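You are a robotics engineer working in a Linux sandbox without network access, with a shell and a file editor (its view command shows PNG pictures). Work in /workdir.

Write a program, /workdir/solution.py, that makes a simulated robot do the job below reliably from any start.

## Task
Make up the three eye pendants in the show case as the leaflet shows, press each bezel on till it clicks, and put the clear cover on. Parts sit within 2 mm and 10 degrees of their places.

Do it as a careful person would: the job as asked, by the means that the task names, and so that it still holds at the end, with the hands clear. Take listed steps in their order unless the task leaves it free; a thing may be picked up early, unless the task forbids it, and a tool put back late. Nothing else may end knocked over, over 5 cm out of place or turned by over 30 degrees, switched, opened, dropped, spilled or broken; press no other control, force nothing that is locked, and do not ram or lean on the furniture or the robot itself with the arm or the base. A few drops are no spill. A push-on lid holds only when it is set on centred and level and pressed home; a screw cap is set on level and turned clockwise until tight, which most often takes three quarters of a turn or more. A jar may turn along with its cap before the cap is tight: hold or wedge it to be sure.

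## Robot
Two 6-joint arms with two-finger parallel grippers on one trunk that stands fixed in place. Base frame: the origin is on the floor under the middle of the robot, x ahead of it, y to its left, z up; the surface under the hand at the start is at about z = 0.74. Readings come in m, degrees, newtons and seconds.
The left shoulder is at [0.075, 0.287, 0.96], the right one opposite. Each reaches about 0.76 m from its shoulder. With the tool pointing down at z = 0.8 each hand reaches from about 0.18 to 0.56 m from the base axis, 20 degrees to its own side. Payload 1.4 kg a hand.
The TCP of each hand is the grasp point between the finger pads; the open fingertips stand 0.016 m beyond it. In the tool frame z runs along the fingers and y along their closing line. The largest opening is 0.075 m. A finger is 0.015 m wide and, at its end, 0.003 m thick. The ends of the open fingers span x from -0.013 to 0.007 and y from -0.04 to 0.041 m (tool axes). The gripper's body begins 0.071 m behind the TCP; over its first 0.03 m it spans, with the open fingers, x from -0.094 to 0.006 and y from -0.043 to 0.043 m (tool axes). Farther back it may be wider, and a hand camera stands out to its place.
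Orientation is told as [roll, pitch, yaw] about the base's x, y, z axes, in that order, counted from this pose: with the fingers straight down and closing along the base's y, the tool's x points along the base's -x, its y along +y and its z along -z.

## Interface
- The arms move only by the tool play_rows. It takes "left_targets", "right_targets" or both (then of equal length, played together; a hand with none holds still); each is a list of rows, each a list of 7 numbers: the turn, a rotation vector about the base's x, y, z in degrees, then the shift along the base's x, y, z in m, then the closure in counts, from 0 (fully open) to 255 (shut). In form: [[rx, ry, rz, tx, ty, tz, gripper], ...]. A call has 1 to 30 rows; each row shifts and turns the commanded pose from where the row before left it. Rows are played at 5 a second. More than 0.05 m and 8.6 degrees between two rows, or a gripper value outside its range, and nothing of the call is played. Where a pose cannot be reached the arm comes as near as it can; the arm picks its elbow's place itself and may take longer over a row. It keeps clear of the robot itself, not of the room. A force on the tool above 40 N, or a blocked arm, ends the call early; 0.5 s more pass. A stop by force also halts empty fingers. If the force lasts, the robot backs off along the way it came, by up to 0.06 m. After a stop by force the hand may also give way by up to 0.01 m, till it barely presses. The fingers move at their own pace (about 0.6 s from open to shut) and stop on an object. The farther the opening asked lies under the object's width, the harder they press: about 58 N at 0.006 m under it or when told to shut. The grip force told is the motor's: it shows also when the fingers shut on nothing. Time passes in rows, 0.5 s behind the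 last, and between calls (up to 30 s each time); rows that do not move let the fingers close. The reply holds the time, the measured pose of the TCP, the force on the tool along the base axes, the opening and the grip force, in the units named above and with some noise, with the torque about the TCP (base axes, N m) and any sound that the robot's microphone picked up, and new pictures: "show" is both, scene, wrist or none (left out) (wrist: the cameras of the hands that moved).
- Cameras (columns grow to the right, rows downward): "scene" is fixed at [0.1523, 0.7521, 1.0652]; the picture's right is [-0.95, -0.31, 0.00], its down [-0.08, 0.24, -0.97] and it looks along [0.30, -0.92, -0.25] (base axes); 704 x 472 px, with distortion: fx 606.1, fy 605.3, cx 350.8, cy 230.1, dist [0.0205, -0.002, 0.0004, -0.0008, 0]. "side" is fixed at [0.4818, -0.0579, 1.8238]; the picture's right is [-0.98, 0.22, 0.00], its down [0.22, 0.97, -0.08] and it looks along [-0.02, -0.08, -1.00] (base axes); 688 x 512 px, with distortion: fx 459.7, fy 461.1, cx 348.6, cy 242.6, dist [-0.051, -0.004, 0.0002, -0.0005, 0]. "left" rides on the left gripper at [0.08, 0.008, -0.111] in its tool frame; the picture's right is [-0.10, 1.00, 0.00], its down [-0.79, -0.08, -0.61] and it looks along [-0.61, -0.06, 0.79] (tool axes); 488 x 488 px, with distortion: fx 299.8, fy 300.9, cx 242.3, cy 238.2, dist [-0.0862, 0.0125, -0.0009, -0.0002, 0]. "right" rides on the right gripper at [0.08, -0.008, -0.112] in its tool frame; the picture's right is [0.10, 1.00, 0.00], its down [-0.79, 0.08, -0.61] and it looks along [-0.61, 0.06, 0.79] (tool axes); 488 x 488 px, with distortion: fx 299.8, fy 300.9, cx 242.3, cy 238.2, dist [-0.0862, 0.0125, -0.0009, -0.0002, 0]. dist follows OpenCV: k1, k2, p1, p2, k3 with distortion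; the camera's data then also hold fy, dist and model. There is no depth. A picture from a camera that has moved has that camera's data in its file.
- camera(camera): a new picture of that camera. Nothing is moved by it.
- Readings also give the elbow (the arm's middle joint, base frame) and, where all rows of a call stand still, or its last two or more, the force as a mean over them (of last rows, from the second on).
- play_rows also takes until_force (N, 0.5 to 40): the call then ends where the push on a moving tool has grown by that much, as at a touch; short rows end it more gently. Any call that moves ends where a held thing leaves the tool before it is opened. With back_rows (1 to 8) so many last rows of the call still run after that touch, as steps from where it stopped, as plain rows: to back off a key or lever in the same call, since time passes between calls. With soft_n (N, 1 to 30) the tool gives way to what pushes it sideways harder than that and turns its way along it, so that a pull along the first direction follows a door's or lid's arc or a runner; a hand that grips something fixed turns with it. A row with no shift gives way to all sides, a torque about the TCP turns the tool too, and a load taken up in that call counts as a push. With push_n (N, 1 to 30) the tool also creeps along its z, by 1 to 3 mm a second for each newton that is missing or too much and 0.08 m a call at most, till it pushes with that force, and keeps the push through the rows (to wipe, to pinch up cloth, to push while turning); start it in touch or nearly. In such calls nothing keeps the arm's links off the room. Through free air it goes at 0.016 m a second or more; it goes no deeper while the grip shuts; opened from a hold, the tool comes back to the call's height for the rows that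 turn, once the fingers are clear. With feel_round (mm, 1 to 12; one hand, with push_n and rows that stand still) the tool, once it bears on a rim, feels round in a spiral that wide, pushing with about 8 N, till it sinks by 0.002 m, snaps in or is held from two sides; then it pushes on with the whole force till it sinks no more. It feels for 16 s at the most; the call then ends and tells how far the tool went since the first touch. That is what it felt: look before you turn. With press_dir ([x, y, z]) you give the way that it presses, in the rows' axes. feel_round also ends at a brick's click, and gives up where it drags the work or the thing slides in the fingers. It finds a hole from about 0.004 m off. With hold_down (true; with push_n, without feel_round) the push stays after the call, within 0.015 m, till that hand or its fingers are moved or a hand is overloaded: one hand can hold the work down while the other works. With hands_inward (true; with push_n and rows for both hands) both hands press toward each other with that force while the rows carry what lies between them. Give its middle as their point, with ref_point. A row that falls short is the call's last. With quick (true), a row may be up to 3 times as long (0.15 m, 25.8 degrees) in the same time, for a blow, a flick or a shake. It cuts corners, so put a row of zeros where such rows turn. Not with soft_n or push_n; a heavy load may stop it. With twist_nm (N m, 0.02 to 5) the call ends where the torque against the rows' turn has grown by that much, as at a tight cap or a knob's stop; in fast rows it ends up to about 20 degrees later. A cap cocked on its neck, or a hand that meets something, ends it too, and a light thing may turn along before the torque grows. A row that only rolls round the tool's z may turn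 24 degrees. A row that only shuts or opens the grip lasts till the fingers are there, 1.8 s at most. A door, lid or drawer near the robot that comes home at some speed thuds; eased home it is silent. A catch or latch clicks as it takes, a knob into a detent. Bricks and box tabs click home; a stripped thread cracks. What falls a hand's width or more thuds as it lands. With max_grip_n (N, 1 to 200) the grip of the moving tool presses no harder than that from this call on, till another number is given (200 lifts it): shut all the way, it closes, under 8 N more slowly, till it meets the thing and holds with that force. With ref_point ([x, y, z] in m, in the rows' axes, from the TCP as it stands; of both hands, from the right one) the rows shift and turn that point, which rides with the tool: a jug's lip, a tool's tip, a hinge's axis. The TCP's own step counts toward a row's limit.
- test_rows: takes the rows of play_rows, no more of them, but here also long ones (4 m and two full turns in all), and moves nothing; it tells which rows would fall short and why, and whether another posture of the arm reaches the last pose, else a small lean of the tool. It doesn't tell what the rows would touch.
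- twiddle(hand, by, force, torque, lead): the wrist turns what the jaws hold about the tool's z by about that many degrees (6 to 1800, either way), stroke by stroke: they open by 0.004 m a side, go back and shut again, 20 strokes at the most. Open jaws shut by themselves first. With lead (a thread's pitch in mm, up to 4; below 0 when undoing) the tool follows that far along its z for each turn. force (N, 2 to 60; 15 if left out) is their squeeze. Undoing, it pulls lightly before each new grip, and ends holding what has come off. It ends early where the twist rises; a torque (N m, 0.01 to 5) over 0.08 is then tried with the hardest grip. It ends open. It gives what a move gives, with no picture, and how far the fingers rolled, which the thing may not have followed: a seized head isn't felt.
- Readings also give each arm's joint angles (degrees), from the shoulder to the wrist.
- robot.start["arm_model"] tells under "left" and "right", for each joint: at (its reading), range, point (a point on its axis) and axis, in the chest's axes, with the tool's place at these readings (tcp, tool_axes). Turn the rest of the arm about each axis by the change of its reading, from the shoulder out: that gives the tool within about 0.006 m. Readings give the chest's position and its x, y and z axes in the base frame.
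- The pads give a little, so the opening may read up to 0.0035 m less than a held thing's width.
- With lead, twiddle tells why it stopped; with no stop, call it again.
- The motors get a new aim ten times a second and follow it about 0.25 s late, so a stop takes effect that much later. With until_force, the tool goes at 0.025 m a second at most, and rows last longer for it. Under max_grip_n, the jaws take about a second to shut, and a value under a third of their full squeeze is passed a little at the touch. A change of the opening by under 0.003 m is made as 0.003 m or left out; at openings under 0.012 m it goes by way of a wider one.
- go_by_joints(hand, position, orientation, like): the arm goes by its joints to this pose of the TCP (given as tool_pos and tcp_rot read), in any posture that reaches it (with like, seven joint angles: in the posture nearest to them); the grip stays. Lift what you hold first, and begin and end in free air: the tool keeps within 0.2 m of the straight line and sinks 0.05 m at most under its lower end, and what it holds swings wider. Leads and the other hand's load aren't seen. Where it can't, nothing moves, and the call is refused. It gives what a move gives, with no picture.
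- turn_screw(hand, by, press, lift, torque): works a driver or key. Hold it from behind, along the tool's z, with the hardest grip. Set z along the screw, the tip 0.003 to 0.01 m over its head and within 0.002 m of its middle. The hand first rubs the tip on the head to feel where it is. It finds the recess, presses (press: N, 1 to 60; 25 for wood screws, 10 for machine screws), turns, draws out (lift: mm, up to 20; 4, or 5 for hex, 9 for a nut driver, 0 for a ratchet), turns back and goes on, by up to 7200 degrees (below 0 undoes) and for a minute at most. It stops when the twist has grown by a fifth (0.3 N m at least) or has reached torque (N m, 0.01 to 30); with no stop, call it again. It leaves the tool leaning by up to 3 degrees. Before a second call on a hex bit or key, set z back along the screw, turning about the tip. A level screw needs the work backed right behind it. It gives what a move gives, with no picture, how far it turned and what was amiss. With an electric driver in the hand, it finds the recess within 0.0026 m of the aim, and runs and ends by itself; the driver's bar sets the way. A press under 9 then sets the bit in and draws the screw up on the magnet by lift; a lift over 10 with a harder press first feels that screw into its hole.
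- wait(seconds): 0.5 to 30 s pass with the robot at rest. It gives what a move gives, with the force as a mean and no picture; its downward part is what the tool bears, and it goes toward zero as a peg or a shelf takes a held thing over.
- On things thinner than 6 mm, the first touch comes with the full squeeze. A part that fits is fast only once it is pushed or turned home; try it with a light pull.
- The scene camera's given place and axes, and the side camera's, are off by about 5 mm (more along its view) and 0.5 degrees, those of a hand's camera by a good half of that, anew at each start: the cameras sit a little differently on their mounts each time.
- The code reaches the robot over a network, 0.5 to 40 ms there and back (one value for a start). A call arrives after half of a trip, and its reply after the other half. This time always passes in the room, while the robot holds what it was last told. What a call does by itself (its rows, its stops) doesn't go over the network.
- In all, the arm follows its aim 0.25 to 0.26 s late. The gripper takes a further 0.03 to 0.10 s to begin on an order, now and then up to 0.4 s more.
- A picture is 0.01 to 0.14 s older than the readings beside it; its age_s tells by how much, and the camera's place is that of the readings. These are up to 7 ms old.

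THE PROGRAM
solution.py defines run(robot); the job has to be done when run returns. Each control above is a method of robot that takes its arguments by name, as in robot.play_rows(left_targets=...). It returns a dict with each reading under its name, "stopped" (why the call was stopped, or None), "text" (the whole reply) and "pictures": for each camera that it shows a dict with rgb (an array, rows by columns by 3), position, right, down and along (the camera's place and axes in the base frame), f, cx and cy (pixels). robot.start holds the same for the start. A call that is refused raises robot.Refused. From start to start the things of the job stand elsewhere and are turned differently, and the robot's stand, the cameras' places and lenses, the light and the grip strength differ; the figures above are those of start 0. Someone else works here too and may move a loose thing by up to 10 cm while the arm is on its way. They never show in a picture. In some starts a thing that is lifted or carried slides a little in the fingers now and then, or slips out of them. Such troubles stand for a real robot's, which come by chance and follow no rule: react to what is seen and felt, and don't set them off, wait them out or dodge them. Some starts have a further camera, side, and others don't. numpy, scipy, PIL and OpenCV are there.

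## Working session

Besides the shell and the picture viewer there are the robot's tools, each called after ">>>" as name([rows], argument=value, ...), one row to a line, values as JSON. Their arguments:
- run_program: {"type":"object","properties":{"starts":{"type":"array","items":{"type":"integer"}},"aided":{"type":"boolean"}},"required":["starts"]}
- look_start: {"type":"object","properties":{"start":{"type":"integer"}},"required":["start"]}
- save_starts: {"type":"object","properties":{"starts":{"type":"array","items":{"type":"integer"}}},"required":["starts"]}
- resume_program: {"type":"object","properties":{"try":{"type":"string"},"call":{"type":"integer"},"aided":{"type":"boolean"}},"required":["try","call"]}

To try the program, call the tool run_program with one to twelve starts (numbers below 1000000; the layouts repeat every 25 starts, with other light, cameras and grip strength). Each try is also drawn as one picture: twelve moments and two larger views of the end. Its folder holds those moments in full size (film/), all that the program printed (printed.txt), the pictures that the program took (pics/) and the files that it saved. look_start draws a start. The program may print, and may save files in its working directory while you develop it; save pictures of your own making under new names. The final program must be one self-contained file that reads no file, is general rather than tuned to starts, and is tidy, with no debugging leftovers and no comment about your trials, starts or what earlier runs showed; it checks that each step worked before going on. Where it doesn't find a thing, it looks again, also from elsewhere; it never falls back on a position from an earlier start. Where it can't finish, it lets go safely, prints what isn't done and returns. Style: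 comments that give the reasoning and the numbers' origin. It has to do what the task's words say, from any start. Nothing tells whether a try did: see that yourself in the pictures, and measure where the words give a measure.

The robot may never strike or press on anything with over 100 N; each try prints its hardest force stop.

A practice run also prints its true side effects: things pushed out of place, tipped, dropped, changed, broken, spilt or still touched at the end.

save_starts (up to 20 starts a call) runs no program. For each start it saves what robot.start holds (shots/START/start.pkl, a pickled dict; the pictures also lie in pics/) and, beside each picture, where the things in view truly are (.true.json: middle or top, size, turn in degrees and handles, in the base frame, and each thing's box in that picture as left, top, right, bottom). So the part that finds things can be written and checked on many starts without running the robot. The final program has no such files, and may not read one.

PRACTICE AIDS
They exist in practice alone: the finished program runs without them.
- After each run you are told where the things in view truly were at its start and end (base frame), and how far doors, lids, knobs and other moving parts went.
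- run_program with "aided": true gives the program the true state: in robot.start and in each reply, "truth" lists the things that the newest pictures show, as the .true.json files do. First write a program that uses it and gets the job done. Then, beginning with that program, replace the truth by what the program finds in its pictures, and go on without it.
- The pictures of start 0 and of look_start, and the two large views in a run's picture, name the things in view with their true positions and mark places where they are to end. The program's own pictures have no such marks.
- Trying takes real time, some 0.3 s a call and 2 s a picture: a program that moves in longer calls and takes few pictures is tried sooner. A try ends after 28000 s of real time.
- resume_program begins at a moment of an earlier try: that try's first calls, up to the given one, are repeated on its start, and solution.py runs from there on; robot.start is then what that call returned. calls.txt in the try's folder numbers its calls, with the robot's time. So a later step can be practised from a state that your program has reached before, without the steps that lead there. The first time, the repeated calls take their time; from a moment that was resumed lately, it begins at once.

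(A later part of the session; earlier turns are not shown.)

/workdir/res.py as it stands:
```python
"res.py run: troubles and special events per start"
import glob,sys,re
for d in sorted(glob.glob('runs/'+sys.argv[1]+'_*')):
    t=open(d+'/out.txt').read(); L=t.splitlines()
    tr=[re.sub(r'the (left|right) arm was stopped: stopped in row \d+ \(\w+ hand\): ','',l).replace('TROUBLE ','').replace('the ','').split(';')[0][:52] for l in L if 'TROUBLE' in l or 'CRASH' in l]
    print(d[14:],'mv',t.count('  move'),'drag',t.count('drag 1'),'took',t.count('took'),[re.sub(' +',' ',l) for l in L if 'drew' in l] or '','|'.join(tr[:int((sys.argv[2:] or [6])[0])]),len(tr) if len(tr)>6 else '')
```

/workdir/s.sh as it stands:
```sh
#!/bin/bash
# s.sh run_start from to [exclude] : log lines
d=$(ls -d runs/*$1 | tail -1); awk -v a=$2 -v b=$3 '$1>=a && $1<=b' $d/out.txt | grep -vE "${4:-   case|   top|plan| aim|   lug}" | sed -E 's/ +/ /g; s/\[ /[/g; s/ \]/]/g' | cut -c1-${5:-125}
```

>>> run_program(starts=[139,164,141,152,140,143,144,146,147], aided=true)

```text
start 139: the program ran to its end; ended at 920 s after 606 calls; force stops 0; side effects: none; picture: runs/032_start139/film.png
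truly, at the start (base frame, m): show case middle [0.568, -0.021, 0.755], turned 7.0 degrees; locket back middle [0.405, -0.026, 0.744], turned -128.0 degrees; locket eye middle [0.521, 0.23, 0.746], turned 18.0 degrees; locket back middle [0.72, -0.17, 0.744], turned 174.0 degrees; locket eye middle [0.638, 0.219, 0.746], turned -153.0 degrees; locket back middle [0.544, -0.218, 0.744], turned -159.0 degrees; locket eye middle [0.362, 0.126, 0.746], turned -96.0 degrees; case cover middle [0.529, 0.119, 0.766], turned 13.0 degrees; snap bezel middle [0.319, -0.185, 0.745], turned 32.0 degrees; snap bezel middle [0.523, -0.325, 0.745], turned -108.0 degrees; snap bezel middle [0.349, -0.297, 0.745], turned 112.0 degrees; clay horn middle [0.45, 0.53, 0.76], turned -90.0 degrees; clay horn middle [0.508, 0.53, 0.76], turned -90.0 degrees; drying board middle [0.46, 0.285, 0.747], turned -90.0 degrees; dragon eye middle [0.45, 0.655, 0.75], turned -65.0 degrees; clay horn middle [0.566, 0.53, 0.76], turned -90.0 degrees
truly, at the end (base frame, m): show case middle [0.564, -0.02, 0.755], turned 7.0 degrees; locket back middle [0.508, -0.024, 0.77], turned 6.0 degrees; locket eye middle [0.509, -0.029, 0.778], turned -15.0 degrees; locket back middle [0.564, -0.018, 0.77], turned 7.0 degrees; locket eye middle [0.564, -0.023, 0.778], turned -170.0 degrees; locket back middle [0.62, -0.012, 0.77], turned 9.0 degrees; locket eye middle [0.62, -0.017, 0.778], turned -92.0 degrees; case cover middle [0.564, -0.02, 0.784], turned 7.0 degrees; snap bezel middle [0.509, -0.029, 0.776], turned 31.0 degrees; snap bezel middle [0.565, -0.023, 0.776], turned -78.0 degrees; snap bezel middle [0.62, -0.016, 0.776], turned 107.0 degrees; drying board middle [0.46, 0.285, 0.747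], turned -90.0 degrees; clay horn middle [0.45, 0.53, 0.76], turned -90.0 degrees; clay horn middle [0.508, 0.53, 0.76], turned -90.0 degrees; clay horn middle [0.566, 0.53, 0.76], turned -90.0 degrees; dragon eye middle [0.45, 0.655, 0.75], turned -65.0 degrees
The three pendants are made up and the cover is on.

start 164: the program ran to its end; ended at 855 s after 556 calls; force stops 0; side effects: none; picture: runs/032_start164/film.png
truly, at the start (base frame, m): show case middle [0.568, -0.021, 0.755], turned 7.0 degrees; locket back middle [0.405, -0.026, 0.744], turned -128.0 degrees; locket eye middle [0.521, 0.23, 0.746], turned 18.0 degrees; locket back middle [0.72, -0.17, 0.744], turned 174.0 degrees; locket eye middle [0.638, 0.219, 0.746], turned -153.0 degrees; locket back middle [0.544, -0.218, 0.744], turned -159.0 degrees; locket eye middle [0.362, 0.126, 0.746], turned -96.0 degrees; case cover middle [0.529, 0.119, 0.766], turned 13.0 degrees; snap bezel middle [0.319, -0.185, 0.745], turned 32.0 degrees; snap bezel middle [0.523, -0.325, 0.745], turned -108.0 degrees; snap bezel middle [0.349, -0.297, 0.745], turned 112.0 degrees; drying board middle [0.46, 0.285, 0.747], turned -90.0 degrees
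truly, at the end (base frame, m): show case middle [0.562, -0.019, 0.755], turned 7.0 degrees; locket back middle [0.507, -0.023, 0.77], turned 6.0 degrees; locket eye middle [0.508, -0.028, 0.778], turned -13.0 degrees; locket back middle [0.562, -0.017, 0.77], turned 9.0 degrees; locket eye middle [0.563, -0.022, 0.778], turned -167.0 degrees; locket back middle [0.618, -0.011, 0.77], turned 5.0 degrees; locket eye middle [0.618, -0.015, 0.778], turned -79.0 degrees; case cover middle [0.563, -0.019, 0.784], turned 6.0 degrees; snap bezel middle [0.507, -0.028, 0.776], turned 33.0 degrees; snap bezel middle [0.563, -0.021, 0.776], turned -77.0 degrees; snap bezel middle [0.619, -0.015, 0.776], turned 174.0 degrees; drying board middle [0.46, 0.285, 0.747], turned -90.0 degrees; clay horn middle [0.45, 0.53, 0.76], turned -90.0 degrees; clay horn middle [0.508, 0.53, 0.76], turned -90.0 degrees; clay horn middle [0.566, 0.53, 0.76], turned -90.0 degrees; clay horn middle [0.624, 0.53, 0.76], turned -90.0 degrees
The three pendants are made up and the cover is on.

start 141: the program ran to its end; ended at 927 s after 603 calls; force stops 0; side effects: none; picture: runs/032_start141/film.png
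truly, at the start (base frame, m): show case middle [0.626, -0.072, 0.755], turned -48.0 degrees; locket back middle [0.541, -0.29, 0.744], turned 120.0 degrees; locket eye middle [0.334, 0.112, 0.751], turned 160.0 degrees; locket back middle [0.336, -0.303, 0.744], turned 96.0 degrees; locket eye middle [0.533, 0.262, 0.746], turned -4.0 degrees; locket back middle [0.665, -0.405, 0.744], turned -95.0 degrees; locket eye middle [0.478, -0.094, 0.746], turned -23.0 degrees; case cover middle [0.686, 0.209, 0.766], turned -90.0 degrees; snap bezel middle [0.334, -0.173, 0.745], turned -86.0 degrees; snap bezel middle [0.523, 0.126, 0.745], turned -104.0 degrees; snap bezel middle [0.469, -0.189, 0.745], turned -157.0 degrees; clay horn middle [0.5, 0.38, 0.76], turned -90.0 degrees; dragon eye middle [0.5, 0.505, 0.75], turned -65.0 degrees; clay horn middle [0.558, 0.38, 0.76], turned -90.0 degrees; clay eyelid middle [0.583, 0.483, 0.757], turned -94.0 degrees; clay horn middle [0.616, 0.38, 0.76], turned -90.0 degrees
truly, at the end (base frame, m): show case middle [0.621, -0.074, 0.755], turned -48.0 degrees; locket back middle [0.585, -0.03, 0.77], turned -46.0 degrees; locket eye middle [0.582, -0.033, 0.778], turned 81.0 degrees; locket back middle [0.623, -0.072, 0.77], turned -49.0 degrees; locket eye middle [0.62, -0.075, 0.778], turned -56.0 degrees; locket back middle [0.66, -0.114, 0.77], turned -49.0 degrees; locket eye middle [0.657, -0.117, 0.778], turned -14.0 degrees; case cover middle [0.622, -0.074, 0.784], turned -48.0 degrees; snap bezel middle [0.582, -0.033, 0.776], turned -91.0 degrees; snap bezel middle [0.62, -0.075, 0.776], turned -152.0 degrees; snap bezel middle [0.657, -0.117, 0.776], turned -157.0 degrees; clay horn middle [0.5, 0.38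, 0.76], turned -90.0 degrees; clay horn middle [0.558, 0.38, 0.76], turned -90.0 degrees; dragon eye middle [0.5, 0.505, 0.75], turned -65.0 degrees; drying board middle [0.381, 0.062, 0.747], turned -77.0 degrees; clay horn middle [0.616, 0.38, 0.76], turned -90.0 degrees
The three pendants are made up and the cover is on.

start 152: the program ran to its end; ended at 738 s after 469 calls; force stops 0; side effects: none; picture: runs/032_start152/film.png
truly, at the start (base frame, m): show case middle [0.627, 0.059, 0.755], turned -107.0 degrees; locket back middle [0.466, 0.002, 0.744], turned -161.0 degrees; locket eye middle [0.433, 0.071, 0.746], turned 10.0 degrees; locket back middle [0.539, -0.092, 0.744], turned 77.0 degrees; locket eye middle [0.472, 0.426, 0.746], turned 115.0 degrees; locket back middle [0.478, -0.357, 0.744], turned -146.0 degrees; locket eye middle [0.459, 0.214, 0.746], turned 144.0 degrees; case cover middle [0.628, 0.287, 0.766], turned -102.0 degrees; snap bezel middle [0.414, -0.114, 0.745], turned -105.0 degrees; snap bezel middle [0.688, -0.268, 0.745], turned 62.0 degrees; snap bezel middle [0.371, -0.196, 0.745], turned -12.0 degrees; drying board middle [0.518, 0.324, 0.747], turned -92.0 degrees
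truly, at the end (base frame, m): show case middle [0.627, 0.059, 0.755], turned -107.0 degrees; locket back middle [0.645, 0.112, 0.77], turned -104.0 degrees; locket eye middle [0.641, 0.113, 0.778], turned 21.0 degrees; locket back middle [0.629, 0.058, 0.77], turned -110.0 degrees; locket eye middle [0.625, 0.06, 0.778], turned 77.0 degrees; locket back middle [0.613, 0.005, 0.77], turned -106.0 degrees; locket eye middle [0.609, 0.006, 0.778], turned 123.0 degrees; case cover middle [0.628, 0.059, 0.784], turned -107.0 degrees; snap bezel middle [0.641, 0.113, 0.776], turned -91.0 degrees; snap bezel middle [0.625, 0.059, 0.776], turned 99.0 degrees; snap bezel middle [0.609, 0.006, 0.776], turned -1.0 degrees; drying board middle [0.518, 0.324, 0.747], turned -92.0 degrees; clay horn middle [0.5, 0.53, 0.76], turned -90.0 degrees; clay horn middle [0.558, 0.53, 0.76], turned -90.0 degrees; clay horn middle [0.616, 0.53, 0.76], turned -90.0 degrees; dragon eye middle [0.5, 0.655, 0.75], turned -65.0 degrees
The three pendants are made up and the cover is on.

start 140: the program ran to its end; ended at 636 s after 399 calls; force stops 0; side effects: none; picture: runs/032_start140/film.png
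truly, at the start (base frame, m): show case middle [0.323, -0.07, 0.755], turned -3.0 degrees; locket back middle [0.531, -0.385, 0.744], turned 145.0 degrees; locket eye middle [0.526, -0.16, 0.746], turned -56.0 degrees; locket back middle [0.511, -0.058, 0.744], turned -94.0 degrees; locket eye middle [0.423, 0.254, 0.751], turned 148.0 degrees; locket back middle [0.432, -0.215, 0.744], turned 7.0 degrees; locket eye middle [0.388, 0.013, 0.746], turned -72.0 degrees; case cover middle [0.582, 0.177, 0.766], turned -108.0 degrees; snap bezel middle [0.626, -0.289, 0.745], turned 51.0 degrees; snap bezel middle [0.465, 0.074, 0.745], turned 152.0 degrees; snap bezel middle [0.621, -0.198, 0.745], turned -84.0 degrees; drying board middle [0.435, 0.213, 0.747], turned -125.0 degrees; clay horn middle [0.45, 0.43, 0.76], turned -90.0 degrees; clay horn middle [0.508, 0.43, 0.76], turned -90.0 degrees
truly, at the end (base frame, m): show case middle [0.323, -0.069, 0.755], turned -4.0 degrees; locket back middle [0.268, -0.064, 0.77], turned -4.0 degrees; locket eye middle [0.268, -0.068, 0.778], turned -11.0 degrees; locket back middle [0.324, -0.068, 0.77], turned -5.0 degrees; locket eye middle [0.324, -0.072, 0.778], turned 138.0 degrees; locket back middle [0.38, -0.071, 0.77], turned -4.0 degrees; locket eye middle [0.38, -0.076, 0.778], turned -77.0 degrees; case cover middle [0.324, -0.07, 0.784], turned 176.0 degrees; snap bezel middle [0.267, -0.068, 0.776], turned 116.0 degrees; snap bezel middle [0.323, -0.073, 0.776], turned 132.0 degrees; snap bezel middle [0.379, -0.076, 0.776], turned -66.0 degrees; clay horn middle [0.45, 0.43, 0.76], turned -90.0 degrees; drying board middle [0.435, 0.213, 0.747], turned -125.0 degrees; clay horn middle [0.508, 0.43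, 0.76], turned -90.0 degrees; dragon eye middle [0.45, 0.555, 0.75], turned -65.0 degrees; clay horn middle [0.566, 0.43, 0.76], turned -90.0 degrees
The three pendants are made up and the cover is on.

start 143: the program ran to its end; ended at 665 s after 443 calls; force stops 0; side effects: none; picture: runs/032_start143/film.png
truly, at the start (base frame, m): show case middle [0.347, -0.203, 0.755], turned -3.0 degrees; locket back middle [0.556, -0.29, 0.744], turned 180.0 degrees; locket eye middle [0.574, 0.018, 0.746], turned 65.0 degrees; locket back middle [0.38, -0.303, 0.744], turned -36.0 degrees; locket eye middle [0.551, 0.209, 0.746], turned 149.0 degrees; locket back middle [0.541, -0.372, 0.744], turned 124.0 degrees; locket eye middle [0.624, 0.136, 0.746], turned -46.0 degrees; case cover middle [0.351, -0.016, 0.766], turned 67.0 degrees; snap bezel middle [0.618, -0.237, 0.745], turned 174.0 degrees; snap bezel middle [0.521, -0.164, 0.745], turned -171.0 degrees; snap bezel middle [0.491, -0.084, 0.745], turned 80.0 degrees; drying board middle [0.505, 0.209, 0.747], turned -82.0 degrees; clay horn middle [0.45, 0.43, 0.76], turned -90.0 degrees; clay horn middle [0.508, 0.43, 0.76], turned -90.0 degrees
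truly, at the end (base frame, m): show case middle [0.347, -0.203, 0.755], turned -3.0 degrees; locket back middle [0.291, -0.198, 0.77], turned -4.0 degrees; locket eye middle [0.29, -0.203, 0.778], turned 95.0 degrees; locket back middle [0.347, -0.202, 0.77], turned -3.0 degrees; locket eye middle [0.347, -0.206, 0.778], turned 80.0 degrees; locket back middle [0.403, -0.205, 0.77], turned -2.0 degrees; locket eye middle [0.403, -0.209, 0.778], turned -86.0 degrees; case cover middle [0.347, -0.203, 0.784], turned -3.0 degrees; snap bezel middle [0.291, -0.203, 0.776], turned -144.0 degrees; snap bezel middle [0.347, -0.206, 0.776], turned -171.0 degrees; snap bezel middle [0.403, -0.21, 0.776], turned 61.0 degrees; clay horn middle [0.45, 0.43, 0.76], turned -90.0 degrees; clay horn middle [0.508, 0.43, 0.76], turned -90.0 degrees; drying board middle [0.505, 0.209, 0.747], turned -82.0 degrees; dragon eye middle [0.45, 0.555, 0.75], turned -65.0 degrees; clay horn middle [0.566, 0.43, 0.76], turned -90.0 degrees
The three pendants are made up and the cover is on.

start 144: the program ran to its end; ended at 767 s after 503 calls; force stops 0; side effects: none; picture: runs/032_start144/film.png
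truly, at the start (base frame, m): show case middle [0.361, -0.162, 0.755], turned 74.0 degrees; locket back middle [0.539, -0.259, 0.744], turned -88.0 degrees; locket eye middle [0.635, 0.105, 0.746], turned -159.0 degrees; locket back middle [0.466, -0.483, 0.744], turned -101.0 degrees; locket eye middle [0.345, 0.029, 0.752], turned -172.0 degrees; locket back middle [0.351, 0.009, 0.744], turned 14.0 degrees; locket eye middle [0.386, 0.181, 0.746], turned -32.0 degrees; case cover middle [0.548, 0.142, 0.766], turned 95.0 degrees; snap bezel middle [0.555, -0.049, 0.745], turned -85.0 degrees; snap bezel middle [0.505, -0.364, 0.745], turned 73.0 degrees; snap bezel middle [0.492, -0.159, 0.745], turned 131.0 degrees; drying board middle [0.46, 0.085, 0.747], turned -90.0 degrees; clay horn middle [0.45, 0.33, 0.76], turned -90.0 degrees; clay horn middle [0.508, 0.33, 0.76], turned -90.0 degrees; clay horn middle [0.566, 0.33, 0.76], turned -90.0 degrees; dragon eye middle [0.45, 0.455, 0.75], turned -65.0 degrees
truly, at the end (base frame, m): show case middle [0.362, -0.162, 0.755], turned 74.0 degrees; locket back middle [0.345, -0.214, 0.77], turned 72.0 degrees; locket eye middle [0.35, -0.216, 0.778], turned 129.0 degrees; locket back middle [0.361, -0.161, 0.77], turned 72.0 degrees; locket eye middle [0.366, -0.163, 0.778], turned -169.0 degrees; locket back middle [0.377, -0.107, 0.77], turned 75.0 degrees; locket eye middle [0.381, -0.109, 0.778], turned -62.0 degrees; case cover middle [0.362, -0.161, 0.784], turned 73.0 degrees; snap bezel middle [0.35, -0.216, 0.776], turned -102.0 degrees; snap bezel middle [0.366, -0.162, 0.776], turned 109.0 degrees; snap bezel middle [0.381, -0.108, 0.776], turned 140.0 degrees; clay horn middle [0.45, 0.33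, 0.76], turned -90.0 degrees; dragon eye middle [0.45, 0.455, 0.75], turned -65.0 degrees; clay horn middle [0.508, 0.33, 0.76], turned -90.0 degrees; clay eyelid middle [0.533, 0.433, 0.757], turned -94.0 degrees; clay horn middle [0.566, 0.33, 0.76], turned -90.0 degrees
The three pendants are made up and the cover is on.

start 146: the program ran to its end; ended at 657 s after 424 calls; force stops 0; side effects: none; picture: runs/032_start146/film.png
truly, at the start (base frame, m): show case middle [0.431, -0.052, 0.755], turned -172.0 degrees; locket back middle [0.559, -0.242, 0.744], turned -49.0 degrees; locket eye middle [0.64, 0.016, 0.746], turned 120.0 degrees; locket back middle [0.614, -0.065, 0.744], turned 12.0 degrees; locket eye middle [0.423, 0.068, 0.746], turned 95.0 degrees; locket back middle [0.636, -0.158, 0.744], turned 51.0 degrees; locket eye middle [0.405, 0.196, 0.746], turned 169.0 degrees; case cover middle [0.574, 0.295, 0.766], turned 112.0 degrees; snap bezel middle [0.418, -0.156, 0.745], turned 88.0 degrees; snap bezel middle [0.574, 0.147, 0.745], turned 16.0 degrees; snap bezel middle [0.419, -0.251, 0.745], turned -121.0 degrees; clay horn middle [0.45, 0.43, 0.76], turned -90.0 degrees; dragon eye middle [0.45, 0.555, 0.75], turned -65.0 degrees; clay horn middle [0.508, 0.43, 0.76], turned -90.0 degrees; clay eyelid middle [0.533, 0.533, 0.757], turned -94.0 degrees; clay horn middle [0.566, 0.43, 0.76], turned -90.0 degrees
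truly, at the end (base frame, m): show case middle [0.433, -0.05, 0.755], turned -171.0 degrees; locket back middle [0.489, -0.043, 0.77], turned -170.0 degrees; locket eye middle [0.488, -0.038, 0.778], turned 105.0 degrees; locket back middle [0.433, -0.052, 0.77], turned -171.0 degrees; locket eye middle [0.432, -0.048, 0.778], turned 84.0 degrees; locket back middle [0.378, -0.06, 0.77], turned -173.0 degrees; locket eye middle [0.377, -0.055, 0.778], turned 136.0 degrees; case cover middle [0.433, -0.05, 0.784], turned 9.0 degrees; snap bezel middle [0.488, -0.039, 0.776], turned 97.0 degrees; snap bezel middle [0.433, -0.048, 0.776], turned -4.0 degrees; snap bezel middle [0.377, -0.056, 0.776], turned -91.0 degrees; clay horn middle [0.45, 0.43, 0.76], turned -90.0 degrees; clay horn middle [0.508, 0.43, 0.76], turned -90.0 degrees; drying board middle [0.46, 0.185, 0.747], turned -90.0 degrees; dragon eye middle [0.45, 0.555, 0.75], turned -65.0 degrees; clay horn middle [0.566, 0.43, 0.76], turned -90.0 degrees
The three pendants are made up and the cover is on.

start 147: the program ran to its end; ended at 836 s after 535 calls; force stops 0; side effects: none; picture: runs/032_start147/film.png
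truly, at the start (base frame, m): show case middle [0.572, -0.007, 0.755], turned 94.0 degrees; locket back middle [0.361, 0.147, 0.744], turned 151.0 degrees; locket eye middle [0.402, -0.042, 0.755], turned -25.0 degrees; locket back middle [0.35, -0.168, 0.744], turned -118.0 degrees; locket eye middle [0.355, 0.225, 0.746], turned 128.0 degrees; locket back middle [0.399, -0.026, 0.744], turned -1.0 degrees; locket eye middle [0.422, 0.075, 0.746], turned -75.0 degrees; case cover middle [0.577, 0.348, 0.766], turned 65.0 degrees; snap bezel middle [0.511, -0.235, 0.745], turned -42.0 degrees; snap bezel middle [0.647, -0.195, 0.745], turned 171.0 degrees; snap bezel middle [0.602, -0.266, 0.745], turned -101.0 degrees; drying board middle [0.46, 0.285, 0.747], turned -90.0 degrees
truly, at the end (base frame, m): show case middle [0.572, -0.007, 0.755], turned 94.0 degrees; locket back middle [0.575, -0.063, 0.77], turned 94.0 degrees; locket eye middle [0.579, -0.062, 0.778], turned -27.0 degrees; locket back middle [0.57, -0.007, 0.77], turned 96.0 degrees; locket eye middle [0.574, -0.006, 0.778], turned 108.0 degrees; locket back middle [0.566, 0.049, 0.77], turned 95.0 degrees; locket eye middle [0.571, 0.05, 0.778], turned -75.0 degrees; case cover middle [0.577, 0.348, 0.766], turned 65.0 degrees; snap bezel middle [0.579, -0.062, 0.776], turned -22.0 degrees; snap bezel middle [0.577, -0.006, 0.778], turned -169.0 degrees; snap bezel middle [0.602, -0.266, 0.745], turned -101.0 degrees; drying board middle [0.46, 0.285, 0.747], turned -90.0 degrees; clay horn middle [0.45, 0.53, 0.76], turned -90.0 degrees; clay horn middle [0.508, 0.53, 0.76], turned -90.0 degrees; clay horn middle [0.566, 0.53, 0.76], turned -90.0 degrees; dragon eye middle [0.45, 0.655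, 0.75], turned -65.0 degrees
Stopped, because the silver bezel is nowhere to be seen. Not in place: silver bezel, black bezel, cover.
```

```bash
cd /workdir; python res.py 032; ./s.sh 032_start147 395 470 'aim|case|plan|perch|track' 125 | head -40
```

```text
139 mv 15 drag 1 took 0 ['76 drew 31.97 [-5.55 -0.37] -0.71', '91 drew 24.01 [1.45 1.81] 0.23', '102 drew 12.01 [-1.59 -1.56] -0.23'] 184 a finger has landed on something beside silver b|228 a finger has landed on something beside silver b 
140 mv 11 drag 0 took 0   
141 mv 16 drag 0 took 0 ['91 drew 15.91 [-1.72 -1.15] -0.06', '102 drew 13.87 [-0.69 1.58] 0.18', '112 drew 13.83 [-0.43 -0.23] 0.0', '123 drew 13.35 [-0.49 -0.1 ] 0.06', '134 drew 11.52 [-1.41 -0.64] -0.1']  
143 mv 13 drag 0 took 0  150 green eye is not where it was 
144 mv 15 drag 0 took 0  175 green eye is not where it was|208 green eye is not where it was|466 cover has slid in jaws 
146 mv 12 drag 0 took 0   
147 mv 10 drag 0 took 0  402 silver bezel is nowhere to be seen|468 silver bezel is nowhere to be seen|534 silver bezel is nowhere to be seen 
152 mv 11 drag 2 took 0   
164 mv 15 drag 1 took 0 ['75 drew 30.81 [-4.44 -0.79] -0.68', '87 drew 24.6 [-2.7 1.25] -0.32', '97 drew 12.3 [-0.18 0.05] 0.01'] 159 jaws shut to 0 mm, which is not silver back|367 orange eye is not where it was|487 black bezel is not where it was 
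402 TROUBLE the silver bezel is nowhere to be seen
404 fit_in silver bezel
468 TROUBLE the silver bezel is nowhere to be seen
470 fit_in silver bezel
```

```bash
cd /workdir && ls && wc -l src/*.py
```

```text
an1.py
an2.py
an3.py
an4.py
an5.py
an7.py
build.py
casebundle.py
casefit.py
casetool.py
data.py
dev.py
dev_log.py
e1.py
e10.py
e11.py
e12.py
e13.py
e14.py
e2.py
e3.py
e4.py
e5.py
e6.py
e7.py
e8.py
e9.py
ed.py
explib.py
kin.py
lay.py
lay2.py
mock.py
o.sh
pics
pm.py
pv.py
reach.py
res.py
resume.py
runs
s.sh
sheet.py
shots
snap.py
solution.py
src
start0
t1.py
t10.py
t11.py
t12.py
t13.py
t14.py
t15.py
t16.py
t17.py
t18.py
t19.py
t2.py
t20.py
t21.py
t22.py
t23.py
t24.py
t25.py
t26.py
t27.py
t28.py
t29.py
t3.py
t30.py
t31.py
t32.py
t33.py
t34.py
t35.py
t36.py
t37.py
t38.py
t39.py
t4.py
t40.py
t41.py
t42.py
t43.py
t44.py
t45.py
t46.py
t47.py
t48.py
t49.py
t5.py
t50.py
t51.py
t52.py
t53.py
t54.py
t55.py
t56.py
t57.py
t58.py
t59.py
t6.py
t60.py
t61.py
t62.py
t63.py
t64.py
t65.py
t66.py
t67.py
t68.py
t69.py
t7.py
t70.py
t71.py
t72.py
t73.py
t74.py
t75.py
t76.py
t77.py
t78.py
t79.py
t8.py
t80.py
t81.py
t82.py
t9.py
tmp
tr.py
vis.py
why.py
   132 src/a_base.py
   191 src/b_arm.py
   313 src/c_view.py
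    94 src/d_case.py
   423 src/e_parts.py
   255 src/f_plan.py
   666 src/g_job.py
  2074 total
```

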